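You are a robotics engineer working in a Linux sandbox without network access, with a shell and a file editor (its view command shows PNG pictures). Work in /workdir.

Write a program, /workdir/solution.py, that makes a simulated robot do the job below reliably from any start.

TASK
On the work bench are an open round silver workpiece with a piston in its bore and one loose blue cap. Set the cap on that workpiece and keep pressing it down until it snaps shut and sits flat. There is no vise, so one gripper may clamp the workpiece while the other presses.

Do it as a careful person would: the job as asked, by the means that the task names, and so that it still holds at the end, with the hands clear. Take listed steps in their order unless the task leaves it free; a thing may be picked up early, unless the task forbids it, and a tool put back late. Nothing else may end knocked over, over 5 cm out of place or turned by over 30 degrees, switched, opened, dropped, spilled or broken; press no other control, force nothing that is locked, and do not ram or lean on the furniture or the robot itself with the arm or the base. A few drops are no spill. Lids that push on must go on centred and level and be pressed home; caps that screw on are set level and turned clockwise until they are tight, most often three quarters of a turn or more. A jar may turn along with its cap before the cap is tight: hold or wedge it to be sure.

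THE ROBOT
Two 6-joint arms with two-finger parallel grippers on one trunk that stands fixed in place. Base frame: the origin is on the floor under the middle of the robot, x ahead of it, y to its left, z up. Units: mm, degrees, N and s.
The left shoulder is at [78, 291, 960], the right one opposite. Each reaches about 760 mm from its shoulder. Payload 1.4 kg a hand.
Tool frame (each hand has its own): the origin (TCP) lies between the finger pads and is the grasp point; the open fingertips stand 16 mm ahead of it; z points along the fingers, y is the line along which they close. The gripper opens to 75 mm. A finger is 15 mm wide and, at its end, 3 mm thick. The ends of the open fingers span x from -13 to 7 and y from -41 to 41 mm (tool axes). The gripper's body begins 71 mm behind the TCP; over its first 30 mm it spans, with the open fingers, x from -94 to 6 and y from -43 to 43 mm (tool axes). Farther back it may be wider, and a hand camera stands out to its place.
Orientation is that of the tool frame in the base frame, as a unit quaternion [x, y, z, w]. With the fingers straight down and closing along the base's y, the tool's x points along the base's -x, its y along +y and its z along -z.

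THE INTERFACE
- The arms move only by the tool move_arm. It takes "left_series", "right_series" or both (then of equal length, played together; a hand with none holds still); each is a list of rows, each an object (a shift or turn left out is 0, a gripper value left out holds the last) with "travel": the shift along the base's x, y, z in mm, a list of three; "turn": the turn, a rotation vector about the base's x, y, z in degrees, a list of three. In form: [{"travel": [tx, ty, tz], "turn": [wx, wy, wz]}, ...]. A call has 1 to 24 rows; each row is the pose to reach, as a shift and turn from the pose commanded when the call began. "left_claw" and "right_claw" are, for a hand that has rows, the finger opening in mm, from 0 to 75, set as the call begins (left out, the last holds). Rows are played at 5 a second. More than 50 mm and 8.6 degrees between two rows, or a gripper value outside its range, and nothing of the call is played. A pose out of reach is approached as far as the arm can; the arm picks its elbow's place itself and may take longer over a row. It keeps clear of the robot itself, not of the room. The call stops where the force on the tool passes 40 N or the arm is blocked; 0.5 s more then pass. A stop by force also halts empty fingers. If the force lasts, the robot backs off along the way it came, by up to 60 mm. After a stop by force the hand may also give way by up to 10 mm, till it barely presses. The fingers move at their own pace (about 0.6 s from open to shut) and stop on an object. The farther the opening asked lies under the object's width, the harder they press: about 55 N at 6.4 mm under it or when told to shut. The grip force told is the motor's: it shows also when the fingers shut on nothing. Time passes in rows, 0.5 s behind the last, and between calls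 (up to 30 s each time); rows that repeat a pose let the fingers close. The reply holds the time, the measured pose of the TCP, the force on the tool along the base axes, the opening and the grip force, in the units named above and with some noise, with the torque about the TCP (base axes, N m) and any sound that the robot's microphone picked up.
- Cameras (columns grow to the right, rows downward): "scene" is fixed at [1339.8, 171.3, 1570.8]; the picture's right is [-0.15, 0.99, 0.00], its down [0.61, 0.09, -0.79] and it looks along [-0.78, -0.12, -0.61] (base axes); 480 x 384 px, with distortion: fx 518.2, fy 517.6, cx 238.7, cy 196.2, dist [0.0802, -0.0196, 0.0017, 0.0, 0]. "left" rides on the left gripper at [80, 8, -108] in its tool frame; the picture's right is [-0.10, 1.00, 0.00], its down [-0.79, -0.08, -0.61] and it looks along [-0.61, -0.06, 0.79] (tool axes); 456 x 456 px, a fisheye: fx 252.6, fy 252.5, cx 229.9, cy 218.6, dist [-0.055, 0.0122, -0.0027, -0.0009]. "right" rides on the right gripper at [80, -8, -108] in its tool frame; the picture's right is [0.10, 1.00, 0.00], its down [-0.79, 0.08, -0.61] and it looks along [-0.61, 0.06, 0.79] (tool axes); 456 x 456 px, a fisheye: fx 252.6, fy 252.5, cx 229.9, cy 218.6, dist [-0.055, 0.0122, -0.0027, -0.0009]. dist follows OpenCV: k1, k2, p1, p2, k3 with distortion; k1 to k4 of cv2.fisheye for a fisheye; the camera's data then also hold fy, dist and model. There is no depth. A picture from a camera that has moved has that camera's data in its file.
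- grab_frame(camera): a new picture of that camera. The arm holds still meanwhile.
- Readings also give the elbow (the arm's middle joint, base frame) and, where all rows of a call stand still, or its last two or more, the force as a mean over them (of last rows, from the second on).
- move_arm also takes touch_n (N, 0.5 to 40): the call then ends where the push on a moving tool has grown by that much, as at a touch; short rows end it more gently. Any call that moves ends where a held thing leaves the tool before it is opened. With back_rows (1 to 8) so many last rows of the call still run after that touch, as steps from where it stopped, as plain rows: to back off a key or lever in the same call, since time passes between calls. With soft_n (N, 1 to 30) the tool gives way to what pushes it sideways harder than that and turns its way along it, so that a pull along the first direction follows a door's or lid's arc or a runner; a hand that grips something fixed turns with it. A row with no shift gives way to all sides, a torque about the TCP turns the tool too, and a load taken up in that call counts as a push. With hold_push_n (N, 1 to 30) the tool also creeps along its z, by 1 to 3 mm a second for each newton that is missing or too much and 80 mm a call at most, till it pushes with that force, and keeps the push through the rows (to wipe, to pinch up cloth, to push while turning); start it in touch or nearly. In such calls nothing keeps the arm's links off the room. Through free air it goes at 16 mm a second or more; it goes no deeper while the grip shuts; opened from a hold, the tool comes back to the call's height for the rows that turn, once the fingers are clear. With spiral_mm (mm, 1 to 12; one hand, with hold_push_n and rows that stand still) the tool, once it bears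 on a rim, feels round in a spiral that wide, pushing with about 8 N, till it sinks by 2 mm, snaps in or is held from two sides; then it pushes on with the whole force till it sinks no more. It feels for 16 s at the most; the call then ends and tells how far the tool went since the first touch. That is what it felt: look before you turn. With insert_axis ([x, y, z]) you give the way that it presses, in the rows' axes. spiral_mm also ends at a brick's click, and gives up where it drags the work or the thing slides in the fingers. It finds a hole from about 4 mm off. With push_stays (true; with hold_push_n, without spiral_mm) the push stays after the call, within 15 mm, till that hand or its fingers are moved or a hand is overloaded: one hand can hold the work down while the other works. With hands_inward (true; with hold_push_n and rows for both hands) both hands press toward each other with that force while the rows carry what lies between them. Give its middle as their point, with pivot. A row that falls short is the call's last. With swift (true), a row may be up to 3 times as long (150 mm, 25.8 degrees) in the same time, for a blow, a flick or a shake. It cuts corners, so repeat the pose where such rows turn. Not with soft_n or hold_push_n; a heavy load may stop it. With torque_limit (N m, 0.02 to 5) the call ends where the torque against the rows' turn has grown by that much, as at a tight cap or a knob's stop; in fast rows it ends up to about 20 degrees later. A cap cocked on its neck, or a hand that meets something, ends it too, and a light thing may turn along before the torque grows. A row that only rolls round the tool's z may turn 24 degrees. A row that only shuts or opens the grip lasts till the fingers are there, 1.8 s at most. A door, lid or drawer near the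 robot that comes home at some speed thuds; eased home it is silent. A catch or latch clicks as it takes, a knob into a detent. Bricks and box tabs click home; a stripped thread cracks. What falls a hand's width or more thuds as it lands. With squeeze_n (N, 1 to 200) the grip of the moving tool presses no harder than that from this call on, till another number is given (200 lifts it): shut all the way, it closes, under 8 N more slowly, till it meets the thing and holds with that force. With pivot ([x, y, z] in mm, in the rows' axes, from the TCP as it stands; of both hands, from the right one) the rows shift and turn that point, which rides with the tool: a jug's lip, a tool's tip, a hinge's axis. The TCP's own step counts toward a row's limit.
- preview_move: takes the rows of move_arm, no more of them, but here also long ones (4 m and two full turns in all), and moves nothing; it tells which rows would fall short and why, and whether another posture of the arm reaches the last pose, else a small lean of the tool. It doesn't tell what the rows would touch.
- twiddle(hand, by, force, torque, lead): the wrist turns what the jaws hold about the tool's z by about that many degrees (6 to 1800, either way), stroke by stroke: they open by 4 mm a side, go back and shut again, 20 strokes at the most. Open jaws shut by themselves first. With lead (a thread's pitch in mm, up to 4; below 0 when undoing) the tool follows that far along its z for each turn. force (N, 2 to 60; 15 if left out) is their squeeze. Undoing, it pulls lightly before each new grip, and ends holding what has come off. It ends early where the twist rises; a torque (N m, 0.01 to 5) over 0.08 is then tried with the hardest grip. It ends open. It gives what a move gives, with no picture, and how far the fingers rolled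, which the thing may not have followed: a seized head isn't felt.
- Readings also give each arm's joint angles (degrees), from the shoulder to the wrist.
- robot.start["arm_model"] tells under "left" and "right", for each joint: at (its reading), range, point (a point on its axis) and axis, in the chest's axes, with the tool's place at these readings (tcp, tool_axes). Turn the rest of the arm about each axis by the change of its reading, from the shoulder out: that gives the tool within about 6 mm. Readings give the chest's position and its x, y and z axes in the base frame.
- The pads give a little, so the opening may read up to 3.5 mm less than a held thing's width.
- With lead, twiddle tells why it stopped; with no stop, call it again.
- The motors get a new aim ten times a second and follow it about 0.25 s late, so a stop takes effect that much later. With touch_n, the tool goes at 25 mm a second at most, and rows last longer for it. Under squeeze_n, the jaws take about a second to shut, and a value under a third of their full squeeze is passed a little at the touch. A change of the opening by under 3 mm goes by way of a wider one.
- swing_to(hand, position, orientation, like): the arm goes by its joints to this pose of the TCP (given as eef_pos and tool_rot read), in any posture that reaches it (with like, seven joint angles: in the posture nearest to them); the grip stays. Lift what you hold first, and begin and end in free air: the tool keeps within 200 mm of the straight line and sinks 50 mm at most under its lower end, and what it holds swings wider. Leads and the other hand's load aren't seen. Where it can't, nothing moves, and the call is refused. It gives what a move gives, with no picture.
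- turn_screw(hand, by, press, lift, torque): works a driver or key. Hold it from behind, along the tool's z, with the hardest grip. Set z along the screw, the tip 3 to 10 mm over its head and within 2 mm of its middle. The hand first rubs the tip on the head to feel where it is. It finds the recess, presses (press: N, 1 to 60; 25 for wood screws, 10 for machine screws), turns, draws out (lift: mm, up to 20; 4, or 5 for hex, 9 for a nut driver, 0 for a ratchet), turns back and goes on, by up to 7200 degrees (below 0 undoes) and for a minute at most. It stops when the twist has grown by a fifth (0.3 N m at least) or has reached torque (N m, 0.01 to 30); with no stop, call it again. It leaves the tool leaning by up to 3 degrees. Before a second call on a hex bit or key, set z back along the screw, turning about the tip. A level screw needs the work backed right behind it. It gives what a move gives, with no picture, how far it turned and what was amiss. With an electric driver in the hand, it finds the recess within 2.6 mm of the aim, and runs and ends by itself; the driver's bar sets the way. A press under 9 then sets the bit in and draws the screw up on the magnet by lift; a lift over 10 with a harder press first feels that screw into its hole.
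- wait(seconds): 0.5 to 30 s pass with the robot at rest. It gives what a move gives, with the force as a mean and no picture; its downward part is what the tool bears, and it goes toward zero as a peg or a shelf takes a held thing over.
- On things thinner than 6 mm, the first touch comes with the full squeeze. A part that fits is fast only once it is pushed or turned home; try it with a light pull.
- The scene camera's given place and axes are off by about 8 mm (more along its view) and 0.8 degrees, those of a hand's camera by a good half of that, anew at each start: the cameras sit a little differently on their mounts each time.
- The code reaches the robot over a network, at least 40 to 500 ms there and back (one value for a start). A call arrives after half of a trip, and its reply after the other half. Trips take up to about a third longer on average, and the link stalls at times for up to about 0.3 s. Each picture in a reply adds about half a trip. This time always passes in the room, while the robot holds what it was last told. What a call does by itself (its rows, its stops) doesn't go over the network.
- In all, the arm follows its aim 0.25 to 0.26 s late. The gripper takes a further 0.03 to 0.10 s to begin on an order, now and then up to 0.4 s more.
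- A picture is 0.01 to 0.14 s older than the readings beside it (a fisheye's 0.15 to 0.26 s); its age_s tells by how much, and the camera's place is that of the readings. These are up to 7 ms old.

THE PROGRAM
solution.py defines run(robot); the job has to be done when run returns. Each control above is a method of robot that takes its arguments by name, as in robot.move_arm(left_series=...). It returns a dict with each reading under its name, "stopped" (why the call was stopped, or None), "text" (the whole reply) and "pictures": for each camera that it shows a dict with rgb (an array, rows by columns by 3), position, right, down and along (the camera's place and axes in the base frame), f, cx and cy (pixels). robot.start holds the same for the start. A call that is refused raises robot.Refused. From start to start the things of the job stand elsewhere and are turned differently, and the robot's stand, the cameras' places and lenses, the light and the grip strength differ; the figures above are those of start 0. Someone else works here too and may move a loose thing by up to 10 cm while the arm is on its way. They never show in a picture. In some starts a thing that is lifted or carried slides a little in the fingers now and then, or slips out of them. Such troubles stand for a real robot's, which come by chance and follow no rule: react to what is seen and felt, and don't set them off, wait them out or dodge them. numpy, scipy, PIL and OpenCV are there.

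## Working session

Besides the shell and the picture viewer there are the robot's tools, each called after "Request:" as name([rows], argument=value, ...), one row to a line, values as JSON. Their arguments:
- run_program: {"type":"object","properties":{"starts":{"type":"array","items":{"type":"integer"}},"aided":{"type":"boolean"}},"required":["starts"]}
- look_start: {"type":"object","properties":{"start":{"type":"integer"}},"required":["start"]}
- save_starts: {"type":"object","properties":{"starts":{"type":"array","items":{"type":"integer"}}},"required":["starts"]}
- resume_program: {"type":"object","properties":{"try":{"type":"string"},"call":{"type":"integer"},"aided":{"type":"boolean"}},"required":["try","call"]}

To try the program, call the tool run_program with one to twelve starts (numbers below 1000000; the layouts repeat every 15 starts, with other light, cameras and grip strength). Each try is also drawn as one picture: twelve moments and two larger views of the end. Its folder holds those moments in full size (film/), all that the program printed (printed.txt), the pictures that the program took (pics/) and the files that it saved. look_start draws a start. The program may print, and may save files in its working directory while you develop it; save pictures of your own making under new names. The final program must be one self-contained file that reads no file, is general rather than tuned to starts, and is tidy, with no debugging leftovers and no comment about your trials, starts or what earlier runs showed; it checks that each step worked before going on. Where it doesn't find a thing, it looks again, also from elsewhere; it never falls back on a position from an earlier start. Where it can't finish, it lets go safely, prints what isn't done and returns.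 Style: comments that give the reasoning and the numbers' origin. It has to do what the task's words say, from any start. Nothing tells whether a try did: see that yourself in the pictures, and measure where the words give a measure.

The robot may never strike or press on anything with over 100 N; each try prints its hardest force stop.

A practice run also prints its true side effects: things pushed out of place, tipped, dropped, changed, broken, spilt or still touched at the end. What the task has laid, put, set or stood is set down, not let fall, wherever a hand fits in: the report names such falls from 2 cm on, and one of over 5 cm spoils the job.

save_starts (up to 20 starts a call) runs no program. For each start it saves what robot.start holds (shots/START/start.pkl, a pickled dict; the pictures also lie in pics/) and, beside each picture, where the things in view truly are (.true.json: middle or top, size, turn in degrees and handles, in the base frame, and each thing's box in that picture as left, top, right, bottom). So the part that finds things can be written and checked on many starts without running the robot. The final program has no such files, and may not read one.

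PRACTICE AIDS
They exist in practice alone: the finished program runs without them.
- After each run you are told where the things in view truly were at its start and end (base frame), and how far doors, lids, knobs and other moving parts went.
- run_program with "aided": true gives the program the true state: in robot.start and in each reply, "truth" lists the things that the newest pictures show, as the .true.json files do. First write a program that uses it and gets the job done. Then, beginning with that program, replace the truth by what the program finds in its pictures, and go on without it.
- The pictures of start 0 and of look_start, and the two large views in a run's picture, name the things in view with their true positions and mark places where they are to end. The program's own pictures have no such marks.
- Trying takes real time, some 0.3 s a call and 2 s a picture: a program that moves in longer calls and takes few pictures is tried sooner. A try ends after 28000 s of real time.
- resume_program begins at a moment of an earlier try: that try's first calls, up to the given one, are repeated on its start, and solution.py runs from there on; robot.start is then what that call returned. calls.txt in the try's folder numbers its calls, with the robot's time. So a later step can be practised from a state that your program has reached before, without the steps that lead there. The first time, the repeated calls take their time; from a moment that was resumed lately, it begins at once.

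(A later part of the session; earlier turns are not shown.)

```bash
cd /workdir/work && cat p2_motion.py
```

```text
# ---------------------------------------------------------------- moving

JOINTS = [0, 1, 3, 4, 5, 6]      # the readings hold a dummy third joint
# N m per radian with which a joint is pulled toward its aim, from how the arm gives under load.
JOINT_STIFFNESS = np.array([80.0, 80.0, 80.0, 10.0, 10.0, 10.0])
ROW_MM, ROW_DEG, MAX_ROWS = 42.0, 7.0, 24     # inside move_arm's 50 mm and 8.6 degrees a row


class Setback(Exception):
    """A step did not work; the job goes on from a fresh look."""


class Lost(Setback):
    """A part is not where it was, nor near there."""


def turn_between(start, end):
    return Rotation.from_matrix(end @ start.T).as_rotvec()


def pose_gap(start, end):
    return np.r_[end[0] - start[0], turn_between(start[1], end[1])]


def shifted(pose, step):
    return pose[0] + step[:3], turn(step[3:]) @ pose[1]


class Arm:
    """One arm: its kinematics, its camera, its last readings and the pose it was last told to take.

    The hand truly lies up to 30 mm and 6 degrees from its readings. The shift does no harm as long
    as the hand steers by its own camera. The turn is learnt from the level cap and kept in `skew`."""

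    def __init__(self, side, start):
        self.side = side
        model = start["arm_model"][side]
        chest, axes = np.array(start["chest position"]), np.array(start["chest axes"])
        self.at = np.radians(model["at"])[JOINTS]
        self.points = chest + np.array(model["point"])[JOINTS] @ axes
        self.axes = unit(np.array(model["axis"])[JOINTS] @ axes)
        self.tool = (chest + np.array(model["tcp"]) @ axes,
                     Rotation.from_matrix((np.array(model["tool_axes"]) @ axes).T).as_matrix())
        self.foot, shoulder, elbow, wrist = self.points[:4]
        self.shoulder = np.linalg.norm(level(shoulder - self.foot)), shoulder[2]
        self.span = np.linalg.norm(elbow - shoulder) + np.linalg.norm(wrist - elbow)
        from_wrist = self.tool[0] - wrist
        along = from_wrist @ self.tool[1][:, 2]
        self.from_wrist = np.array([np.sqrt(from_wrist @ from_wrist - along ** 2), 0.0, along])
        self.outward = np.array([0.0, np.sign(self.foot[1]), 0.0])
        self.read(start)
        self.aim = self.home = self.pose
        eye, eye_axes = camera_pose(start["pictures"][side])
        self.camera = (eye - self.pose[0]) @ self.pose[1], self.pose[1].T @ eye_axes      # in the tool frame
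        self.mount, self.mount_agreement, self.skew = np.zeros(3), 0.0, np.eye(3)
        self.least_reserve = 22.0        # until the skew is known: 6 degrees shift the wrist that far

    def read(self, reply):
        self.pose = (np.array(reply[self.side + "_eef_pos"]),
                     Rotation.from_quat(reply[self.side + "_tool_rot"]).as_matrix())
        self.angles = np.radians(reply[self.side + "_joint angles"])[JOINTS]
        self.force = np.array(reply[self.side + "_force"])
        self.opening = reply[self.side + "_grip_width"]

    @property
    def tcp(self):
        return self.pose[0]

    @property
    def hand(self):
        """The tool's axes as they truly lie."""
        return self.pose[1] @ self.skew

    def pose_in(self, picture):
        """The tool's pose as it read when the hand took this picture."""
        eye, eye_axes = camera_pose(picture)
        axes = eye_axes @ self.camera[1].T
        return eye - axes @ self.camera[0], axes

    def view(self, picture):
        """The hand's picture with its camera where it truly was."""
        tcp, axes = self.pose_in(picture)
        hand = axes @ self.skew
        return View(picture, (tcp + hand @ (self.camera[0] + self.camera[1] @ self.mount), hand @ self.camera[1]))

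    def calibrate(self, picture):
        """Learn the camera's seat from the open fingers, if they show better than before."""
        offset, agreement = find_mount(self.view(picture), (self.tcp, self.hand), self.opening)
        if agreement > max(self.mount_agreement, 0.5):
            self.mount, self.mount_agreement = self.mount + offset, agreement
        dbg('mount', self.side, self.mount, '%.2f' % agreement)  # DEV

    def level_by(self, cap):
        """Learn the skew from a cap that truly lies level, unless that would make it over 10 degrees.
        Gives the cap's top as it then lies."""
        tip = turn(np.cross(cap.axis, UP))
        skew = self.pose[1].T @ tip @ self.hand
        if np.degrees(Rotation.from_matrix(skew).magnitude()) > 10:
            return cap.top
        self.skew = skew
        return self.tcp + tip @ (cap.top - self.tcp)

    def forward(self, angles):
        """The tool's pose at these joint angles, and its Jacobian (mm and radians)."""
        spin, shift, lines = np.eye(3), np.zeros(3), []
        for point, axis, angle in zip(self.points, self.axes, angles - self.at):
            lines.append((spin @ point + shift, spin @ axis))
            step = turn(axis * angle)
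            shift, spin = shift + spin @ (point - step @ point), spin @ step
        tcp = spin @ self.tool[0] + shift
        jacobian = np.array([np.r_[np.cross(axis, tcp - point), axis] for point, axis in lines]).T
        return (tcp, spin @ self.tool[1]), jacobian

    def heading(self, place):
        return unit(level(place - self.foot))

    def distance(self, place):
        return np.linalg.norm(level(place - self.foot), axis=-1)

    def attitude(self, place, lean):
        """True tool axes with the fingers pointing away from the arm's foot, leaning that many
        degrees out of the vertical, and closing along a horizontal line."""
        ahead, lean = self.heading(place), np.radians(lean)
        z = ahead * np.sin(lean) - UP * np.cos(lean)
        y = np.cross(UP, ahead)
        return np.column_stack([np.cross(y, z), y, z])

    def reserve(self, place, attitude):
        """How many mm the arm could still stretch with the TCP there. The skew (and 5 mm of sag) set the
        true wrist off the one that is read. With less reserve than 0.7 of that, the true hand hardly
        follows any more, and the elbow may run into its stop."""
        wrists = place - np.array([attitude @ self.skew.T, attitude]) @ self.from_wrist
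        read, true = self.span - np.hypot(self.distance(wrists) - self.shoulder[0], wrists[:, 2] - self.shoulder[1])
        return read - max(0.7 * abs(read - true - 5.0) - 4.0, 0.0)

    def lean_for(self, place, point, reserve):
        """The least lean at which this point of the tool gets to the place with so much reserve."""
        for lean in np.arange(0.0, 80.0, 0.5):
            attitude = self.attitude(place, lean)
            if self.reserve(place - attitude @ point, attitude) >= reserve:
                break
        return lean

    def aim_for(self, place, attitude):
        """The pose to command for a place, drawn toward the arm's foot as far as the reach demands."""
        while self.reserve(place, attitude) < self.least_reserve:
            place = place - self.heading(place) * (self.least_reserve + 0.1 - self.reserve(place, attitude))
        return place, attitude @ self.skew.T

    def gentle_step(self, shift):
        """The step of the aim that shifts the TCP so with the least motion of the joints, at the
        cost of a little lean. At a fixed lean, 1 mm outward has shoulder and elbow work against each
        other by up to 10 mm, which turns into height as soon as one of them sticks."""
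        (tcp, axes), jacobian = self.forward(self.angles)
        levers = np.diag(np.maximum(np.linalg.norm(jacobian[:3], axis=0), 100.0))
        # In mm a radian: leaning (about the tool's y) counts like a joint's motion, other turns far more.
        turning = np.array([[2000.0], [200.0], [2000.0]]) * (axes.T @ jacobian[3:])
        terms = np.vstack([30 * jacobian[:3], levers, turning])
        return jacobian @ np.linalg.lstsq(terms, np.r_[30 * shift, np.zeros(9)], rcond=None)[0]

    def spring_for(self, newtons):
        """The step of the aim at which the soft joints press straight down with this force.
        An aim plainly below the tool would also shove it outward, by half as much again."""
        pose, jacobian = self.forward(self.angles)
        torques = jacobian[:3].T @ (-UP * newtons) / 1000.0
        return pose_gap(pose, self.forward(self.angles + torques / JOINT_STIFFNESS)[0])


class Rig:
    """Both arms behind move_arm, addressed by absolute poses."""

    def __init__(self, robot):
        self.robot = robot
        self.arms = [Arm(side, robot.start) for side in ("right", "left")]
        self.snapped = False

    def other(self, arm):
        return self.arms[arm is self.arms[0]]

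    def listen(self, reply):
        self.snapped |= any(line.startswith("heard") and "snap" in line for line in reply["text"].splitlines())
        return reply

    def picture(self, arm):
        """A new picture from the hand. The arm creeps on after a move, so its pose is renewed too."""
        reply = self.listen(self.robot.grab_frame(camera=arm.side))
        dbg_pic(self, arm.side, reply)  # DEV
        arm.pose = arm.pose_in(reply["pictures"][arm.side])
        return reply["pictures"][arm.side]

    def play(self, paths, claws=None, **options):
        """Take the aims of the arms in `paths` through these poses, a row each."""
        for arm, path in paths.items():
            options[arm.side + "_series"] = [{"travel": gap[:3].tolist(), "turn": np.degrees(gap[3:]).tolist()}
                                             for gap in (pose_gap(arm.aim, pose) for pose in path)]
        for arm, opening in (claws or {}).items():
            options[arm.side + "_claw"] = float(opening)
        try:
            reply = self.listen(self.robot.move_arm(**options))
        except self.robot.Refused as refusal:
            raise Setback(str(refusal))
        for arm in self.arms:
            arm.read(reply)
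        for arm, path in paths.items():
            # After a stop, or a row out of reach, the robot counts on from about where the tool is.
            cut_back = reply["stopped"] or arm.side + " hand out of reach" in reply["text"]
            arm.aim = arm.pose if cut_back else path[-1]
        dbg_move(self, paths, reply)  # DEV
        if reply["stopped"]:
            raise Setback(reply["stopped"])

    def move(self, aims, claws=None, row_mm=ROW_MM, rest=2, free=True, **options):
        """Take the aims straight to new poses, and rest there for some rows. After a long move the
        hand sways on in the joints' play for a second more, which the readings don't show."""
        gaps = {arm: pose_gap(arm.aim, aim) for arm, aim in aims.items()}
        if free and any(np.linalg.norm(gap[:3]) > 25 for gap in gaps.values()):
            rest += 6
        rows = max(max(np.linalg.norm(gap[:3]) / row_mm, np.degrees(np.linalg.norm(gap[3:])) / ROW_DEG, 1.0)
                   for gap in gaps.values())
        shares = np.r_[np.linspace(0.0, 1.0, int(np.ceil(rows)) + 1)[1:], np.ones(rest)]
        paths = {arm: [shifted(arm.aim, gap * share) for share in shares] for arm, gap in gaps.items()}
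        for first in range(0, len(shares), MAX_ROWS):
            self.play({arm: path[first:first + MAX_ROWS] for arm, path in paths.items()}, claws, **options)

    def nudge(self, arm, step, **options):
        """Shift the aim by a few mm, gently: a jerk makes the sticking joints jump."""
        self.move({arm: (arm.aim[0] + step, arm.aim[1])}, row_mm=3.0, **options)

    def swing(self, arm, place):
        """Head for a place by the first joint alone, which keeps the tool's height and reach."""
        spin = turn(np.cross(arm.heading(arm.tcp), arm.heading(place)))
        self.move({arm: (arm.foot + spin @ (arm.aim[0] - arm.foot), spin @ arm.aim[1])}, row_mm=8.0)

    def bear(self, arm, newtons):
        """Let the tool bear straight down with a light force, or with none."""
        self.move({arm: shifted(arm.pose, arm.spring_for(newtons))}, row_mm=5.0, free=False)

    def stroke(self, arm, newtons):
        """Press straight down with a force that rises, stays for a second and eases off again.
        This takes one call, since an arm that stays under such a load counts as blocked."""
        pushes = np.r_[np.linspace(4.0, newtons, 9), np.full(4, newtons), np.linspace(newtons, 3.0, 9), 3.0, 3.0]
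        self.play({arm: [shifted(arm.pose, arm.spring_for(push)) for push in pushes]})

    def go(self, arm, place, attitude, within=(3.0, 4.0), row_mm=20.0, **options):
        """Bring the TCP to a place in free air, within so many mm (sideways, in height).
        Friction holds the tool up to 3 mm beside its aim and 15 mm above or below it,
        so the aim is moved on by what the readings still lack."""
        place, axes = arm.aim_for(place, attitude)
        if np.linalg.norm(place - arm.tcp) > 12 or np.degrees(np.linalg.norm(turn_between(arm.aim[1], axes))) > 2.2:
            self.move({arm: (place, axes)}, row_mm=row_mm, **options)
        stuck = False
        for _ in range(16):
            miss, height = place - arm.tcp, arm.tcp[2]
            off_side, off_height = np.linalg.norm(miss[:2]) > within[0], abs(miss[2]) > within[1]
            if not off_side and not off_height:
                return
            lift = 0.65 * miss[2] + 1.5 * np.sign(miss[2]) * (stuck and off_height)
            step = np.clip((0.75 if off_side else 0.3) * level(miss) + UP * lift, -6.0, 6.0)
            self.move({arm: shifted(arm.aim, arm.gentle_step(step))}, row_mm=3.0)
            stuck = abs(arm.tcp[2] - height) < 0.7
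            if np.linalg.norm(arm.aim[0] - arm.tcp) > 32:
                raise Setback("the %s hand is held up" % arm.side)
        dbg('go gave up', place - arm.tcp)  # DEV

    def lower(self, arm, place):
        """Come straight down in small steps until the TCP is there or something bears it."""
        for _ in range(30):
            miss = place - arm.tcp
            if miss[2] > -0.5 or arm.tcp[2] - arm.aim[0][2] > 21:
                return
            self.nudge(arm, 0.6 * level(miss) - UP * np.clip(-0.4 * miss[2], 2.5, 6.0))
```

```bash
cd /workdir/work && cat p3_parts.py p4_work.py
```

```text
# ---------------------------------------------------------------- the two parts

# Both parts are 40 mm across. A part's place is the middle of its top; depths count down from there.
RADIUS = 20.0
DISC, CAP_HEIGHT, SPIGOT_RADIUS = 10.0, 13.0, 12.0      # the cap: a disc on a short spigot
WORK_HEIGHT, GROOVE = 25.0, 9.3                         # the workpiece, and the groove round its side
EDGE = 0.2                       # the edges are broken, so outlines lie this far inside the corners
# Ways in which a fallen cap may lean: 40 and 70 degrees from the vertical, all round.
TIPPED = [np.array([np.sin(tip) * np.cos(way), np.sin(tip) * np.sin(way), np.cos(tip)])
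          for tip in np.radians([40, 70]) for way in np.radians(np.arange(0, 360, 45))]


class Sighting:
    """A part as fitted to one picture, and how well the picture bears it out (0 to 1)."""

    def __init__(self, top, axis, quality):
        self.top, self.axis, self.quality = top, axis, quality


def facing(top, axis, eye):
    """Axes of a round part (as rows): toward the eye, sideways, and along its axis."""
    side = unit(np.cross(axis, eye - top))
    return np.stack([np.cross(side, axis), side, np.broadcast_to(axis, side.shape)], -2)


def arc(radius, depth, first, last, count):
    """Points and tangents of an arc, in a part's axes; angles in degrees from the near side."""
    angles = np.radians(first + (last - first) * (np.arange(count) + 0.5) / count)
    cos, sin, sense = np.cos(angles), np.sin(angles), np.sign(last - first)
    return np.stack([np.c_[radius * cos, radius * sin, np.full(count, -depth)],
                     sense * np.c_[-sin, cos, np.zeros(count)]], 1)


def flanks(radius, upper, lower, distance, count):
    """The same for the two straight sides of a cylinder seen from that distance."""
    near = radius ** 2 / distance
    wide = np.sqrt(radius ** 2 - near ** 2)
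    return np.array([[[near, side * wide, -depth], [0.0, 0.0, side]]
                     for side in (1, -1) for depth in np.linspace(upper, lower, count)])


def cylinder_outline(radius, upper, lower, eye, count):
    """Its outline against the background, anticlockwise as seen from `eye` (in the part's axes)."""
    end = np.degrees(np.arccos(radius / eye[0]))
    top = (end, 360 - end) if eye[2] > -upper else (end, -end)
    bottom = (-end, end) if eye[2] > -lower else (360 - end, end)
    return np.concatenate([arc(radius - EDGE, upper + EDGE, *top, count),
                           arc(radius - EDGE, lower - EDGE, *bottom, count),
                           flanks(radius, upper + 1.0, lower - 1.0, eye[0], count // 5)])


def cap_outline(eye):
    """The cap's outline: that of the disc and, where it shows below the disc, the spigot's."""
    def crosses(points, radius, upper, lower):      # whether the line of sight meets that cylinder
        along = points[:, None] + np.linspace(-40, 40, 161)[:, None] * unit(points - eye)[:, None]
        return ((np.hypot(along[..., 0], along[..., 1]) < radius)
                & (along[..., 2] < -upper) & (along[..., 2] > -lower)).any(1)

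    disc = cylinder_outline(RADIUS, 0.0, DISC, eye, 40)
    spigot = cylinder_outline(SPIGOT_RADIUS, DISC - 1.0, CAP_HEIGHT, eye, 20)
    return np.concatenate([disc[~crosses(disc[:, 0], SPIGOT_RADIUS + 1.0, DISC - 1.0, CAP_HEIGHT)],
                           spigot[~crosses(spigot[:, 0], RADIUS, 0.0, DISC + 0.5)]])


def red_and_blue(view):
    """The two channels, balanced so that grey things, light or dark, have as much of each."""
    red, blue = view.rgb[..., 0], view.rgb[..., 2]
    return red * np.median((blue / (red + 1))[view.grey > 60]), blue


def blueness(view):
    """About 0.6 on the cap's side, 0.2 or more on its top, which mirrors the room, and under 0.1
    on grey metal."""
    red, blue = red_and_blue(view)
    return (blue - red) / (blue + red + 20)


def fit_cap(view, top, axis=UP, firmness=1.0):
    """Fit the cap's outline to the blue edges near a guess. Its known size gives the distance.
    `firmness` is how hard the axis is held to the guess."""
    drab = gaussian_filter(np.subtract(*red_and_blue(view)), 0.5)
    scale = view.focal[0] / np.linalg.norm(top - view.eye)        # pixels a mm
    guess = axis
    for reach in (5 * scale + 1, 3 * scale + 1, 2.5, 1.5):
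        axes = facing(top, axis, view.eye)
        eye = axes @ (view.eye - top)
        if not 2 * RADIUS < eye[0] < 3000:
            return Sighting(top, axis, 0.0)
        points, tangents = np.moveaxis(cap_outline(eye) @ axes, 1, 0)
        pixels, normals = view.outline(top + points, tangents)
        edges, height = snap_to_edges(drab, pixels, -normals, reach)
        weight = np.clip(height / (0.6 * max(np.median(height), 5.0)), 0, 1) ** 2

        def misfit(p):
            tip = turn(p[3:] @ axes[:2])
            miss = ((view.project(top + p[:3] + points @ tip.T) - edges) * normals).sum(1)
            return np.r_[weight * miss, 8 * firmness * (tip @ axis - guess)]

        fit = least_squares(misfit, np.zeros(5), loss="soft_l1", f_scale=0.3, x_scale=[1, 1, 1, 0.03, 0.03])
        top, axis = top + fit.x[:3], turn(fit.x[3:] @ axes[:2]) @ axis
    agrees = (np.abs(fit.fun[:-3]) < 0.8) & (weight > 0.4)
    inside = (sample(blueness(view), (pixels + 2 * pixels.mean(0)) / 3) > 0.12).mean()
    return Sighting(top, axis, agrees.mean() * inside)


def find_caps(view, axes=(UP,)):
    """Every blue patch that has the cap's outline, with its axis near one of those given."""
    count, labels, stats, middles = cv2.connectedComponentsWithStats((blueness(view) > 0.28).astype(np.uint8))
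    found = []
    for i in range(1, count):
        if not 40 < stats[i, cv2.CC_STAT_AREA] < 12000:
            continue
        ray = view.rays(middles[i])[0]
        side = unit(np.cross(ray, UP))
        spread = view.rays(np.argwhere(labels == i)[:, ::-1]) @ np.column_stack([side, np.cross(ray, side)])
        distance = 2 * RADIUS / (np.ptp(spread, axis=0).max() + 1 / view.focal[0])
        firmness = (distance / 150) ** 3 if len(axes) == 1 else 0.05
        fits = [fit_cap(view, view.eye + ray * distance + axis * DISC / 2, axis, firmness) for axis in axes]
        found.append(max(fits, key=lambda cap: cap.quality))
    return [cap for cap in found if cap.quality > 0.5]


# The workpiece's edges, in its own axes: the rim, the bore, the groove round its side, its foot,
# its sides and the piston's pin. Each run of six points is judged as one stretch.
WORK_EDGES = np.concatenate([
    arc(19.9, 0.3, 0, 360, 48), arc(13.1, 0.0, -55, 55, 12), arc(12.4, 0.7, 55, 305, 24),
    arc(RADIUS, GROOVE, -75, 75, 18), arc(19.8, WORK_HEIGHT - 0.4, -75, 75, 18),
    flanks(RADIUS, 1.5, WORK_HEIGHT - 2.0, 150.0, 18), flanks(3.0, 1.5, 4.0, 150.0, 3)])


def edge_field(view):
    """Silver on aluminium gives faint edges, now light, now dark. So only their direction is
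    kept, as a complex number of twice its angle, scaled by the contrast round about. Coloured
    things are left out."""
    shade = np.log(view.grey + 20)
    slope = cv2.Sobel(shade, cv2.CV_32F, 1, 0) + 1j * cv2.Sobel(shade, cv2.CV_32F, 0, 1)
    power, lit = np.abs(slope) ** 2, view.grey > 60
    field = slope ** 2 / (gaussian_filter(power, 1.5) + 3 * np.percentile(power[lit], 40))
    hue = np.diff(np.log(view.rgb + 20), axis=2)
    coloured = np.linalg.norm(hue - np.median(hue[lit], 0), axis=2) > 0.35
    field[cv2.dilate(coloured.astype(np.uint8), np.ones((5, 5))) > 0] = 0
    return field


def work_match(view, field, tops, axis, ceiling=0.5):
    """How well the field runs along the workpiece's edges, for each of these places. Plain
    stripes count for nothing, and no stretch counts for more than `ceiling`."""
    edges = WORK_EDGES @ facing(tops, axis, view.eye)[..., None, :, :]
    pixels, normals = view.outline(tops[..., None, :] + edges[..., 0, :], edges[..., 1, :])
    seen = sample(field, pixels)
    agreement = ((seen - seen.mean(-1, keepdims=True)) * (normals[..., 0] - 1j * normals[..., 1]) ** 2).real
    return np.tanh(agreement.reshape(*tops.shape[:-1], -1, 6).mean(-1) / ceiling).mean(-1)


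def fit_work(view, field, guess, height, leeway):
    """Refine a guess of the workpiece's place. Its bore looks much like the whole of it farther
    off, so its top is held within `leeway` mm of the height expected."""
    axes = facing(guess, UP, view.eye)
    ray = unit(guess - view.eye)
    # Steps that move the outline by about a pixel: across the view, along it, and tipping.
    pixel = np.linalg.norm(guess - view.eye) / view.focal[0]
    steps = pixel * np.array([axes[1], np.cross(ray, axes[1]), ray * pixel * view.focal[0] / RADIUS])
    tips = pixel / RADIUS * axes[:2]

    def place(p):
        return guess + p[:3] @ steps, turn(p[3:] @ tips) @ UP

    def cost(p, field):
        top, axis = place(p)
        return (0.05 * (p[3:] ** 2).sum() + 0.05 * ((top[2] - height) / leeway) ** 4
                - work_match(view, field, top, axis))

    p = np.zeros(5)
    for blur in (1.5, 0.7):
        fit = minimize(cost, p, args=(gaussian_filter(field, blur),), method="Nelder-Mead",
                       options={"initial_simplex": p + blur * np.eye(6, 5), "xatol": 0.03, "fatol": 1e-4})
        p = fit.x
    # What the held cap hides does not count against it.
    top, axis = place(p)
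    shown = sample((field != 0).astype(float), view.project(top + WORK_EDGES[:, 0] @ facing(top, axis, view.eye)))
    return Sighting(top, axis, -fit.fun / max(shown.mean(), 0.7))


def bench_share(view, known, spots, radii):
    """For each spot, how much of these rings round it has the shade that the bench has round
    `known`. The floor is about half as bright; the median passes over the bench's slots."""
    def rings(middles, radii):
        return view.project(middles[..., None, :] + np.concatenate([arc(r, 0.0, 0, 360, 16)[:, 0] for r in radii]))

    shade = np.log(cv2.medianBlur(view.rgb.astype(np.uint8), 9) + 20.0)
    usual = np.median([sample(shade[..., i], rings(known, (40, 50))) for i in range(3)], axis=1)
    alike = np.pad((np.abs(shade - usual).max(2) < 0.3)[1:-1, 1:-1], 1)       # nothing outside the picture
    return sample(alike.astype(float), rings(spots, radii)).mean(-1)


def find_work(view, around, within, heights, allowed=None):
    """The best match at most `within` mm from a place, within `heights` mm of its height, and
    among the places that the function `allowed` lets pass."""
    field = edge_field(view)
    soft = gaussian_filter(field, 1.2)
    # Try every second pixel, at distances 7 % apart; beyond 450 mm too little of it shows.
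    rays = view.rays(np.argwhere(view.grey[::2, ::2] > 30)[:, ::-1] * 2)
    distances = np.linalg.norm(around - view.eye) * 1.07 ** np.arange(-15, 16)
    tops = (view.eye + rays[:, None] * distances[(distances > 80) & (distances < 450), None]).reshape(-1, 3)
    tops = tops[(np.linalg.norm((tops - around)[:, :2], axis=1) < within)
                & (np.abs(tops[:, 2] - around[2]) < heights + 0.035 * abs(view.eye[2] - around[2]))]
    if allowed and len(tops):
        tops = tops[allowed(tops)]
    if not len(tops):
        return Sighting(around, UP, 0.0)
    scores = np.concatenate([work_match(view, soft, part, UP) for part in np.array_split(tops, len(tops) // 2000 + 1)])
    found = []
    for _ in range(3):
        best = tops[scores.argmax()]
        found.append(fit_work(view, field, best, around[2], heights))
        scores[np.linalg.norm(unit(tops - view.eye) - unit(best - view.eye), axis=1) * view.focal[0] < 6] = -1
    find_work.all = found  # DEV
    return max(found, key=lambda work: work.quality)


def gap_under(view, cap):
    """How high the cap's disc stands over the rim of a workpiece right under it, judged by the
    thin line of the groove; and how many times that line stands out from the plain side."""
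    gaps = np.arange(-3.0, 7.0, 0.1)
    ring = arc(RADIUS, DISC + GROOVE, -60, 60, 40)[:, 0] @ facing(cap.top, cap.axis, view.eye)
    shade = np.log(view.grey + 20)
    above, on, below = (sample(shade, view.project(cap.top + ring - (gaps[:, None, None] + step) * cap.axis))
                        for step in (-1.0, 0.0, 1.0))
    # The groove is dark in places and glints in others; glints must not outweigh the rest.
    line = np.sqrt(np.abs(on - (above + below) / 2)).mean(1)
    line = gaussian_filter(line, 3.0)
    return gaps[line.argmax()], line.max() / np.median(line)
```

```bash
cd /workdir/work && sed -n 1,330p p5_job.py
```

```text
# ---------------------------------------------------------------- the job

APEX = np.array([6.0, 0.0, 16.0])     # the lowest corner of the leaning fingertips (tool frame)
# The corner is aimed 5.6 mm below the disc's top (it sags 1 mm more as the fingers shut) and 2 mm
# past its middle, so that the flat of the pads bears. Less deep than GOOD_DEPTHS the hold is
# slight; deeper, the fingertips land on the rim before the cap is home.
GRIP_DEPTH, GRIP_PAST, GOOD_DEPTHS = 5.6, 2.0, (4.4, 8.0)
OPEN = 66.0
# The pads hold 0.6 N for each newton of squeeze. Held loosely, the cap swivels under 3 N at its edge.
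FIRM, LOOSE = 30.0, 9.0
# The hand leans outward to reach. Its camera hangs under it: at 52 degrees that clears the bench by
# 7 mm when the cap is taken, and at 61 degrees by as much when the cap lies on the workpiece.
LEAST_LEAN, BENCH_LEAN, WORK_LEAN = 32.0, 52.0, 61.0
CLEARANCE = 17.0                 # over the rim in carrying: a cap that slips out then falls 42 mm
# Qualities. Other blue things and other edges score less than the first two; the last does for a
# workpiece that shows just where it was.
CAP_SEEN, WORK_SEEN, WORK_STILL_THERE = 0.7, 0.53, 0.42
# Along the line of sight the workpiece may seem 3 mm nearer or 4 mm farther than it is, but the bore
# takes the spigot from just 2 mm off. So the cap is landed to one side and drawn across the bore,
# from and to these mm beyond its middle: outward, and at a second try inward.
SWEEPS = ((-7.5, 3.5), (3.5, -9.0))
PUSHES = (13.0, 18.0, 24.0)      # the snap takes under 10 N, and the workpiece stays put under 24
ATTEMPTS = 10


class Unfinished(Exception):
    """The job can't be done."""


class Job:
    def __init__(self, robot):
        self.rig = Rig(robot)
        self.arm = self.rig.arms[0]      # the one at work
        self.cap = self.work = None      # the middles of their tops, as last seen standing
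        self.tipped = False              # whether the loose cap leans on something
        self.held = None                 # the cap's top and axis in the tool frame
        self.bench_picture = None        # the bench round the cap, before it was taken
        self.landings = self.handovers = 0

    # ---- looking

    def plausible(self, tops):
        """Whether parts there lie below the resting hands, and not far beyond the arms' 760 mm."""
        return np.any([(np.linalg.norm(tops - arm.foot, axis=-1) < 830) & (tops[..., 2] < arm.home[0][2] - 80)
                       for arm in self.rig.arms], 0)

    def caps_in(self, view):
        """The caps that seem to lie flat. If none does, those that lean near its last place."""
        caps = find_caps(view) + ([] if self.cap is None else [fit_cap(view, self.cap)])
        caps = [cap for cap in caps if cap.quality > CAP_SEEN and self.plausible(cap.top)]
        if self.cap is None:
            return caps
        return ([cap for cap in caps if abs(cap.top[2] - self.cap[2]) < 70]
                or [cap for cap in find_caps(view, TIPPED) if np.linalg.norm(cap.top - self.cap) < 110])

    def seek_work(self, view, around, within, heights):
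        """A wide search, kept to what stands on the bench and within reach."""
        def allowed(tops):
            on_bench = bench_share(view, around - UP * WORK_HEIGHT, tops - UP * WORK_HEIGHT, (30, 40)) > 0.45
            return on_bench & self.plausible(tops)

        return find_work(view, around, within, heights, allowed)

    def on_work(self, top):
        return np.linalg.norm(level(top - self.work)) < 1.5 * RADIUS

    def crowded(self, tops):
        """Whether the workpiece would be in the way of the open fingers, or of the camera that
        hangs 135 mm behind them, with the cap lying there."""
        ahead, way = self.arm.heading(tops), self.work - tops
        along, aside = (way * ahead).sum(-1), (way * np.cross(UP, ahead)).sum(-1)
        return (along > -180) & (along < 28) & (np.abs(aside) < 62)

    def survey(self):
        """Find both parts roughly, with the hands at their resting height: first round the place
        where the cap last showed, or straight ahead, then farther to the sides and nearer by."""
        rig = self.rig
        cap, middle = None, np.array([rig.arms[0].span + 150, 0.0, 0.0]) if self.cap is None else self.cap
        for aside, nearer in ((100, 0), (70, 70), (190, 0), (160, 150), (300, 30), (420, 100)):
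            aims = {}
            for arm in rig.arms:
                place = level(middle) + arm.outward * aside + UP * arm.home[0][2]
                place = place - arm.heading(place) * (110 + nearer)
                aims[arm] = arm.aim_for(place, arm.attitude(place, 22.0))
            rig.move(aims, claws={arm: 75.0 for arm in rig.arms})
            views = []
            for arm in rig.arms:
                picture = rig.picture(arm)
                arm.calibrate(picture)
                views.append(arm.view(picture))
            # The nearer a thing, the better its measure.
            caps = [(found.quality / np.linalg.norm(found.top - view.eye), found.top)
                    for view in views for found in self.caps_in(view)]
            cap = max(caps, key=lambda pair: pair[0])[1] if caps else cap
            if cap is None:
                continue
            middle = cap
            works = [self.seek_work(view, cap + UP * (WORK_HEIGHT - CAP_HEIGHT), 400, 40) for view in views]
            work = max(works, key=lambda found: found.quality)
            dbg('survey', cap, [(w.top, round(float(w.quality), 2)) for w in works])  # DEV
            if work.quality > WORK_SEEN:
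                self.cap, self.work = cap, work.top
                return
            if self.work is not None and np.linalg.norm(level(cap - self.work)) < 2.5 * RADIUS:     # hidden under it
                self.cap = cap
                return
        raise Unfinished("the %s is nowhere to be seen" % ("cap" if cap is None else "workpiece"))

    def sight_work(self, view, within, heights):
        """Measure the workpiece near its last place, else as far off as someone may have moved it."""
        near = find_work(view, self.work, within, heights)
        far = near if near.quality > WORK_SEEN else self.seek_work(view, self.work, 140, max(heights, 8))
        dbg('work', near.top, '%.2f' % near.quality, '' if far is near else (far.top, '%.2f' % far.quality))  # DEV
        if far.quality > max(WORK_SEEN, near.quality + 0.08):
            return far
        return near if near.quality > WORK_STILL_THERE else None

    def sight_both(self):
        """Measure the loose cap and, where it shows, the workpiece. Gives the picture."""
        arm = self.arm
        picture = self.rig.picture(arm)
        if arm.mount_agreement < 0.8:
            arm.calibrate(picture)
        view = arm.view(picture)
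        caps = [cap for cap in self.caps_in(view) if np.linalg.norm(cap.top - self.cap) < 250]
        if not caps:
            raise Lost("the cap is out of sight")
        cap = max(caps, key=lambda found: found.quality - np.linalg.norm(found.top - self.cap) / 500)
        self.cap, self.tipped = cap.top, tilt(cap.axis) > 22
        dbg('cap', self.cap, np.degrees(cap.axis[:2]), '%.2f' % cap.quality, 'skew', np.degrees(Rotation.from_matrix(arm.skew).as_rotvec()), dbg_true(arm, self.cap)[1])  # DEV
        # On the bench the cap lies level, which shows the true vertical, and the workpiece's height.
        # From over 200 mm its outline is too coarse for the one and gives the other to 20 mm.
        close = np.linalg.norm(cap.top - view.eye) < 200
        if close:
            arm.least_reserve = 3.0
        if self.tipped:
            return picture
        if self.on_work(cap.top):
            self.work[2] = cap.top[2] - CAP_HEIGHT
            return picture
        if close:
            self.cap = arm.level_by(cap)
            view = arm.view(picture)
        self.work[2] = self.cap[2] + WORK_HEIGHT - CAP_HEIGHT
        if view.eye[2] - self.work[2] > 40:
            work = self.sight_work(view, 60, 5 if close else 20)
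            self.work = work.top if work else self.work
        return picture

    def sight_held(self):
        """Measure how the cap lies in the fingers now, for it may have slid. Gives the view."""
        arm = self.arm
        view = arm.view(self.rig.picture(arm))
        top = arm.tcp + arm.hand @ self.held[0]
        cap = fit_cap(view, top, arm.hand @ self.held[1], 0.3)
        if cap.quality < CAP_SEEN:
            cap = max([cap] + [fit_cap(view, found.top, found.axis, 0.1) for found in find_caps(view)
                               if np.linalg.norm(found.top - top) < 25], key=lambda found: found.quality)
        # The pads give, so the opening reads up to 3.5 mm under the cap's width.
        if not 2 * RADIUS - 5 < arm.opening < 2 * RADIUS + 3 or cap.quality < 0.5:
            self.cap, self.held = top, None
            raise Setback("the cap is not in the fingers")
        self.held = (cap.top - arm.tcp) @ arm.hand, cap.axis @ arm.hand
        dbg('held', self.held[0], np.degrees(cap.axis[:2]), '%.2f' % cap.quality, 'depth %.1f' % self.grip_depth())  # DEV
        return view

    def held_cap(self):
        return Sighting(self.arm.tcp + self.arm.hand @ self.held[0], self.arm.hand @ self.held[1], 1.0)

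    def grip_depth(self):
        return (self.held[0] - APEX) @ self.held[1]

    # ---- leaning

    def lean_at(self, corner):
        """The lean that gets the fingers' corner there. A nearly straight elbow steers badly,
        so it is kept bent as long as that takes no more than a moderate lean."""
        return max(self.arm.lean_for(corner, APEX, 5.0), min(self.arm.lean_for(corner, APEX, 25.0), BENCH_LEAN), LEAST_LEAN)

    def lean_to_place(self):
        """The lean needed where the cap is drawn farthest over the workpiece."""
        beyond = self.arm.heading(self.work) * (GRIP_PAST + SWEEPS[0][1])
        return self.lean_at(self.work + beyond + UP * (DISC - GRIP_DEPTH))

    def choose_hand(self):
        """The hand that needs to stretch least for both parts, if it gets to the cap at all.
        The cap lies lower, which costs as much as 25 mm more distance."""
        arms = self.rig.arms
        best = min(arms, key=lambda arm: max(arm.distance(self.cap) + 25, arm.distance(self.work)))
        if best.lean_for(self.cap - UP * GRIP_DEPTH, APEX, 4.0) <= BENCH_LEAN + 2:
            return best
        return min(arms, key=lambda arm: arm.distance(self.cap))

    def better_left_to_other(self):
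        """Whether to hand the cap over by way of the bench; less readily once that has been tried."""
        return (self.lean_to_place() > WORK_LEAN + 2 * self.handovers - 1
                and self.rig.other(self.arm).distance(self.work) < self.arm.distance(self.work) - 25)

    def holding_pose(self, top, least_lean, most_lean):
        """TCP and attitude that bring the held cap's top to `top`, as level as the lean allows."""
        level_lean = np.degrees(np.arctan2(-self.held[1][0], -self.held[1][2]))
        attitude = self.arm.attitude(top, min(max(level_lean, least_lean), most_lean))
        return top - attitude @ self.held[0], attitude

    def over_work(self, height, beyond, aside=0.0):
        """The pose with the spigot that high over the rim, and the cap that far beyond the
        workpiece's middle and to its left."""
        arm, ahead = self.arm, self.arm.heading(self.work)
        least = arm.lean_for(self.work + ahead * SWEEPS[0][1] + UP * DISC, self.held[0], 4.0)
        top = self.work + ahead * beyond + UP * (CAP_HEIGHT + height)
        top = arm.foot + turn(UP * aside / arm.distance(top)) @ (top - arm.foot)
        return self.holding_pose(top, max(least, LEAST_LEAN - 12), np.clip(least, WORK_LEAN, WORK_LEAN + 2))

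    def off_work(self):
        """How far the held cap is beyond the workpiece's middle, to its left, and over its rim."""
        ahead = self.arm.heading(self.work)
        return np.array([ahead, np.cross(UP, ahead), UP]) @ (self.held_cap().top - self.work - UP * CAP_HEIGHT)

    def badly_held(self):
        """Whether the cap has slid too far in the fingers to be set on."""
        axis = self.over_work(0.0, 0.0)[1] @ self.held[1]
        return not GOOD_DEPTHS[0] - 1 < self.grip_depth() < GOOD_DEPTHS[1] + 1.2 or tilt(axis) > 16

    # ---- the steps

    def pick(self):
        """Take the cap by its sides, at the lean that it will be set on with, and lift it.
        Where it lies so that it can't be taken, draw it clear instead."""
        rig, arm = self.rig, self.arm
        place = self.cap + UP * 120 - arm.heading(self.cap) * 60
        rig.move({arm: arm.aim_for(place, arm.attitude(place, LEAST_LEAN))}, claws={arm: OPEN})
        self.bench_picture = self.sight_both()
        heights = [48.0, 20.0]           # a fresh look from each of these
        for _ in range(10):
            corner = self.cap + arm.heading(self.cap) * GRIP_PAST - UP * GRIP_DEPTH
            most = WORK_LEAN if self.on_work(self.cap) else BENCH_LEAN
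            least = arm.lean_for(corner, APEX, 4.0)
            wanted = max(self.lean_at(corner), 0.0 if self.better_left_to_other() else self.lean_to_place())
            dbg('lean least %.1f wanted %.1f to place %.1f' % (least, wanted, self.lean_to_place()))  # DEV
            if len(heights) < 2 and (self.tipped or not self.on_work(self.cap)
                                     and (self.crowded(self.cap) or least > most + 3)):
                return self.drag()
            attitude = arm.attitude(corner, min(max(least, min(wanted, most)), most + 2))
            grip = corner - attitude @ APEX
            if heights:
                rig.go(arm, grip + UP * heights.pop(0), attitude, row_mm=15.0)
            elif self.grasp(grip, attitude):
                return self.lift_clear()
            before = self.cap
            self.sight_both()
            if np.linalg.norm(level(self.cap - before)) > 20 and len(heights) < 1:     # moved: rise, then follow
                rig.go(arm, level(arm.tcp) + UP * (grip[2] + 60), attitude, (8.0, 6.0))
                heights = [60.0, 20.0]
        raise Setback("the fingers get no good hold of the cap")

    def drag(self):
        """Put the shut fingertips on the cap and draw it over the bench, toward a bare spot within
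        reach. A cap that leans on the workpiece comes down flat."""
        rig, arm = self.rig, self.arm
        way = level(self.bare_spot(arm) - self.cap)
        touch = self.cap - arm.heading(self.cap) * 5.0
        attitude = arm.attitude(touch, min(self.lean_at(touch), WORK_LEAN))
        over = touch - attitude @ APEX
        dbg('drag', way, 'lean', self.lean_at(touch))  # DEV
        rig.go(arm, over + UP * 25.0, attitude, row_mm=8.0, claws={arm: 0.0})
        flat = over + UP * (self.work[2] - WORK_HEIGHT + CAP_HEIGHT - touch[2])
        rig.lower(arm, flat - UP * 4.0)
        dbg_state(self, arm, 'touch %s' % (arm.tcp - flat))  # DEV
        rig.move({arm: shifted((flat, arm.pose[1]), arm.spring_for(4.0))}, row_mm=5.0, free=False)
        dbg_state(self, arm, 'borne %s' % (arm.tcp - flat))  # DEV
        way = unit(way) * min(np.linalg.norm(way), 50.0)
        rig.move({arm: (arm.aim[0] + way, arm.aim[1])}, row_mm=4.0, free=False)
        dbg_state(self, arm, 'dragged %s' % (arm.tcp - flat))  # DEV
        self.cap = self.cap + way
        rig.move({arm: arm.aim_for(arm.tcp + UP * 60, attitude)}, row_mm=10.0)

    def grasp(self, grip, attitude):
        """Shut the fingers on the cap. If the arm has crept meanwhile, open them again."""
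        rig, arm = self.rig, self.arm
        rig.go(arm, grip + UP * max(0.0, min(8.0, arm.tcp[2] - grip[2])), attitude, (1.0, 3.5), row_mm=5.0)
        rig.go(arm, grip, attitude, (1.5, 1.6), row_mm=3.0)
        dbg('grip miss', arm.tcp - grip)  # DEV
        # An aim left below the tool would let it creep on down.
        slack = UP * np.clip(arm.tcp[2] - arm.aim[0][2] - 2.0, 0.0, 6.0)
        self.held = (self.cap - arm.tcp) @ arm.hand * [1, 0, 1], UP @ arm.hand
        rig.nudge(arm, slack, claws={arm: 0.0}, rest=6, squeeze_n=FIRM)
        dbg('sag', arm.tcp - grip)  # DEV
        self.sight_held()
        if GOOD_DEPTHS[0] < self.grip_depth() < GOOD_DEPTHS[1]:
            return True
        self.held = None
        rig.move({arm: arm.aim}, claws={arm: OPEN}, rest=3)
        return False

    def squeeze(self, newtons):
        self.rig.move({self.arm: self.arm.aim}, claws={self.arm: 0.0}, rest=4, squeeze_n=newtons)

    def lift_clear(self):
        """Bring the held cap straight up to the height at which it is carried."""
        arm = self.arm
        self.rig.go(arm, arm.tcp + UP * (CLEARANCE - self.off_work()[2]), arm.hand, (7.0, 4.0), row_mm=8.0)

    def align(self, beyond):
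        """Bring the held cap just over its landing place, by pictures that show both parts.
        False if the other hand had better go on, or if the cap must be taken anew."""
        rig, arm = self.rig, self.arm
        spread = None                    # the covariance of the workpiece's place
        for look in range(14):
            if self.better_left_to_other() or self.badly_held():
                return False
            before, aside = arm.tcp, self.off_work()[1]
            if spread is None and np.linalg.norm(self.off_work()[:2]) > 25:
                # On its way the arm may sag by more than the clearance, so it stops beside the
                # workpiece, where that also shows whole, and only then swings over it.
                rig.go(arm, *self.over_work(CLEARANCE, beyond, np.copysign(62.0, aside)), (4.0, 3.0))
            elif spread is not None and abs(aside) > 25:
                rig.swing(arm, self.work)
                rig.go(arm, *self.over_work(CLEARANCE - 4, beyond), (3.0, 4.0), row_mm=5.0)
            elif spread is not None:
                rig.go(arm, *self.over_work(6.0, beyond), (0.7, 2.5), row_mm=3.0)
            view = self.sight_held()
            work = self.sight_work(view, *((40, 12) if spread is None else (14, 5)))
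            if work is None:
                raise Lost("the workpiece is out of sight")
            # A picture gives the place to 0.4 mm across its line of sight and 3 mm along it. Earlier
            # ones still count, less by the joints' play and 3 % of the way that the hand has gone.
            ray = unit(work.top - view.eye)
            noise = 0.4 ** 2 * np.eye(3) + 3.0 ** 2 * np.outer(ray, ray)
```

```bash
cd /workdir/work && sed -n 331,800p p5_job.py; cat dev.py
```

```text
            if np.linalg.norm(work.top - self.work) > (30 if spread is None else 14):       # moved
                self.work, spread = work.top, None
                self.lift_clear()
            elif spread is None:
                self.work, spread = work.top, noise
            else:
                spread = spread + (0.7 + 0.03 * np.linalg.norm(arm.tcp - before)) ** 2 * np.eye(3)
                gain = spread @ np.linalg.inv(spread + noise)
                self.work, spread = self.work + gain @ (work.top - self.work), spread - gain @ spread
                dbg_offset(self, arm)  # DEV
                # The joints' play may keep the last millimetre from closing; the bore forgives it.
                if (np.abs(self.off_work() - [beyond, 0.0, 5.0]) < [2.2, 0.7 + 0.1 * look, 4.5]).all():
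                    return True
        raise Setback("the cap does not come to rest over the workpiece")

    def land(self):
        """Set the cap on the rim. If the reach has made it hang askew, let it swivel until it lies flat."""
        rig, arm = self.rig, self.arm
        askew = tilt(self.held_cap().axis) > 3.0
        if askew:
            self.squeeze(LOOSE)
        # The tool trails a sinking aim by up to 9 mm.
        rig.move({arm: (arm.tcp - UP * (self.off_work()[2] + 9.0), arm.aim[1])}, row_mm=3.0, free=False)
        # Friction leaves 2 of these 3 N. Under much more, the cap would drag the workpiece along.
        rig.bear(arm, 3.0)
        if askew:
            self.squeeze(FIRM)
            self.sight_held()
        dbg_state(self, arm, 'landed')  # DEV

    def draw(self, first, last):
        """Draw the cap across the bore, until the spigot drops in."""
        rig, arm = self.rig, self.arm
        ahead, way = arm.heading(self.work), np.sign(last - first)
        for _ in range(18):
            beyond, aside, height = self.off_work()
            if height < -10:
                raise Lost("there is no workpiece under the cap")
            if rig.snapped or way * (beyond - last) > -0.5:
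                break
            # Friction eats the push as the arm stretches, so an outward step also goes down a little.
            step = 1.5 * way * ahead - 0.4 * aside * np.cross(UP, ahead) - 0.8 * (way > 0) * UP
            rig.nudge(arm, step)
            dbg_state(self, arm, ' draw', False)  # DEV
            if height < 1.0 and height - self.off_work()[2] > 1.4:        # it drops by 2 mm
                break
        dbg_state(self, arm, 'drawn')  # DEV

    def press(self):
        """Press, harder each time, until the snap was heard and the picture shows no gap."""
        rig, arm = self.rig, self.arm
        for push in PUSHES:
            rig.stroke(arm, push)
            view = self.sight_held()
            cap = self.held_cap()
            gap = gap_under(view, cap)[0]
            dbg_state(self, arm, 'pressed %d %s gap %.1f tilt %.1f' % (push, rig.snapped, gap, tilt(cap.axis)))  # DEV
            if rig.snapped and gap < 0.7:
                return
            # Loose in the bore the cap lies level, 1 mm up. Else it is on the rim: don't force it.
            if not rig.snapped and (tilt(cap.axis) > 4.5 or abs(gap - 1.2) > 1.2):
                break
            self.squeeze(200.0)          # the full grip, so that the fingers don't slide
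        if not rig.snapped:
            raise Setback("the cap has missed the bore")

    def let_go(self):
        """Take any push off, open the fingers and rise clear."""
        rig, arm = self.rig, self.arm
        rig.bear(arm, 0.5)
        rig.move({arm: arm.aim}, claws={arm: OPEN}, rest=4)
        if self.held is not None:
            self.cap, self.held = self.held_cap().top, None
        rig.move({arm: arm.aim_for(arm.tcp + UP * 60, arm.hand)}, row_mm=10.0)

    def bare_spot(self, taker):
        """A place for the cap that this hand reaches, 50 mm from the bench's edge and anything on it,
        and with a finger's room beside the workpiece: near where it lay, or nearest to the other hand."""
        arm = self.arm
        source = level(self.cap) + UP * (self.work[2] - WORK_HEIGHT)
        steps = np.arange(-160.0, 161.0, 8.0)
        spots = source + np.array([[x, y, 0.0] for x in steps for y in steps])
        bare = bench_share(arm.view(self.bench_picture), source, spots, (15, 32, 50)) > 0.97
        spots = [spot for spot in spots[bare & (np.linalg.norm(level(spots - self.work), axis=1) > 80)]
                 if not self.crowded(spot) and arm.reserve(spot, arm.attitude(spot, BENCH_LEAN - 3)) > 5]
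        pull = 0.0 if taker is arm else 5.0
        return min(spots or [source], key=lambda spot: np.linalg.norm(spot - source) + pull * taker.distance(spot))

    def put_down(self, taker):
        """Set the cap on the bench, for that hand to take it up again."""
        rig, arm = self.rig, self.arm
        spot = self.bare_spot(taker)
        dbg('spot', spot)  # DEV
        self.lift_clear()
        rig.swing(arm, spot)
        top = spot + UP * CAP_HEIGHT
        least = arm.lean_for(top, self.held[0], 4.0)
        rig.go(arm, *self.holding_pose(top + UP * 32.0, least, BENCH_LEAN), (6.0, 9.0))
        rig.lower(arm, self.holding_pose(top - UP * 8.0, least, BENCH_LEAN)[0])
        self.let_go()

    def park(self, arm):
        if np.linalg.norm(arm.tcp - arm.home[0]) > 40:
            self.rig.move({arm: arm.home}, claws={arm: 75.0})

    # ---- the whole

    def recover(self, setback):
        """Get the hand clear after a setback, with the cap if it still has it; seek what is lost."""
        dbg('!! setback', setback)  # DEV
        if self.held is not None:
            self.rig.bear(self.arm, 0.0)
            self.sight_held()
            self.lift_clear()
            if isinstance(setback, Lost):
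                self.put_down(self.arm)
        else:
            self.let_go()
        if isinstance(setback, Lost):
            self.survey()

    def set_on(self):
        """One go at the job, from wherever the cap is."""
        if self.held is None:
            self.arm = self.choose_hand()
            self.park(self.rig.other(self.arm))
            self.pick()
            if self.held is None:
                return
        first, last = SWEEPS[self.landings % 2]
        if self.align(first):
            self.landings += 1
            self.land()
            self.draw(first, last)
            self.press()
        elif self.better_left_to_other():
            self.put_down(self.rig.other(self.arm))
            self.handovers += 1
        else:
            self.put_down(self.arm)

    def persist(self):
        """Go at it until the cap has snapped shut, mending what goes wrong on the way."""
        self.survey()
        setback = None
        for _ in range(ATTEMPTS):
            try:
                if setback:
                    self.recover(setback)
                setback = None
                self.set_on()
            except Setback as trouble:
                setback = trouble
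            if self.rig.snapped:
                return
        raise Unfinished(setback or "the cap could not be brought to the workpiece")

    def sits_flat(self):
        """Look at the cap once it is let go: it must lie level and right on the rim."""
        view = self.arm.view(self.rig.picture(self.arm))
        cap = max(find_caps(view) + [fit_cap(view, self.cap, UP, 0.5)],
                  key=lambda found: found.quality - np.linalg.norm(found.top - self.cap) / 100)
        dbg('final', cap.top, np.degrees(cap.axis[:2]), '%.2f gap %.1f %.2f' % (cap.quality, *gap_under(view, cap)), dbg_true(self.arm, self.cap)[1])  # DEV
        return cap.quality > CAP_SEEN and tilt(cap.axis) < 5.0 and gap_under(view, cap)[0] < 1.0

    def withdraw(self):
        """Leave the cap on the bench if it is still held loose, and take the hands back."""
        steps = [self.let_go] + [lambda arm=arm: self.park(arm) for arm in self.rig.arms]
        if self.held is not None and not self.rig.snapped:
            steps[0] = lambda: self.put_down(self.arm)
        elif self.held is None:
            del steps[0]
        for step in steps:
            try:
                step()
            except Setback as trouble:
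                print("While withdrawing: %s." % trouble)


def run(robot):
    job = Job(robot)
    try:
        job.persist()
        job.let_go()
        if job.sits_flat():
            print("Done: the cap has snapped shut and sits flat.")
        else:
            print("The cap was heard to snap shut, but the picture does not confirm that it sits flat.")
    except (Unfinished, Setback) as reason:
        print("Not done: %s." % reason)
    finally:  # DEV
        dbg_save()  # DEV
    job.withdraw()

import pickle
np.set_printoptions(precision=1,suppress=True,linewidth=170)
LOG=[]; DBG=open('dbg.txt','w')
def dbg(*a): print(*a,file=DBG,flush=True)
def dbg_move(rig,aims,reply):
    extra=[l[:200] for l in reply['text'].split('\n') if not l.startswith(('left_','right_','chest','t:','left joints','right joints','stops so far'))]
    for a,aim in aims.items():
        g=pose_gap(aim[-1],a.pose)
        dbg('  t %.1f'%reply['t'],a.side[0],'at',a.pose[0],'err',g[:3],np.degrees(g[3:]),'F',a.force,'w',a.opening,'q3 %.0f'%np.degrees(a.angles[2]))
    if extra or reply['stopped']: dbg('!!',reply['stopped'] or '',extra)
def truth(T,name):
    L=[np.array(t['centre'],float) for t in T if t['name']==name and t['centre'][1]>-380 and t['centre'][0]<880]
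    return L[0] if L else None
def dbg_pic(rig,name,reply):
    import traceback
    LOG.append(dict(tag='/'.join(f.name for f in traceback.extract_stack()[-4:-2]),name=name,pic=reply['pictures'][name],truth=[t for t in reply.get('truth',[]) if t['name'] in('cap','capped workpiece')],
        arms={a.side:dict(camera=a.camera,mount=a.mount,skew=a.skew,opening=a.opening) for a in rig.arms}))
    DBG.write('[pic %d] '%(len(LOG)-1))
def dbg_true(arm,place):
    T=LOG[-1]['truth']; c,w=truth(T,'cap'),truth(T,'capped workpiece'); h=arm.heading(place); B=np.array([h,np.cross(UP,h),UP])
    if c is None or w is None: return B,'-'
    return B,'TRUE %s tilt %s W %s'%(B@(c-w-UP*19),[t['tilt'] for t in T if t['name']=='cap'][0],w[:2])
def dbg_offset(job,arm):
    B,t=dbg_true(arm,job.work); dbg('offset',B@(arm.tcp+arm.hand@job.held[0]-job.work-UP*13),t)
def dbg_state(job,arm,tag,look=True):
    t=''
    if look and LOG[-1]['truth']:
        if not tag.startswith('pressed'): keep=arm.pose; job.rig.picture(arm); arm.pose=keep
        t=dbg_true(arm,job.work)[1]
    dbg(tag,job.off_work() if job.held else '','Fz',arm.force[2],t)
def dbg_save(): pickle.dump(LOG,open('log.pkl','wb'))
```

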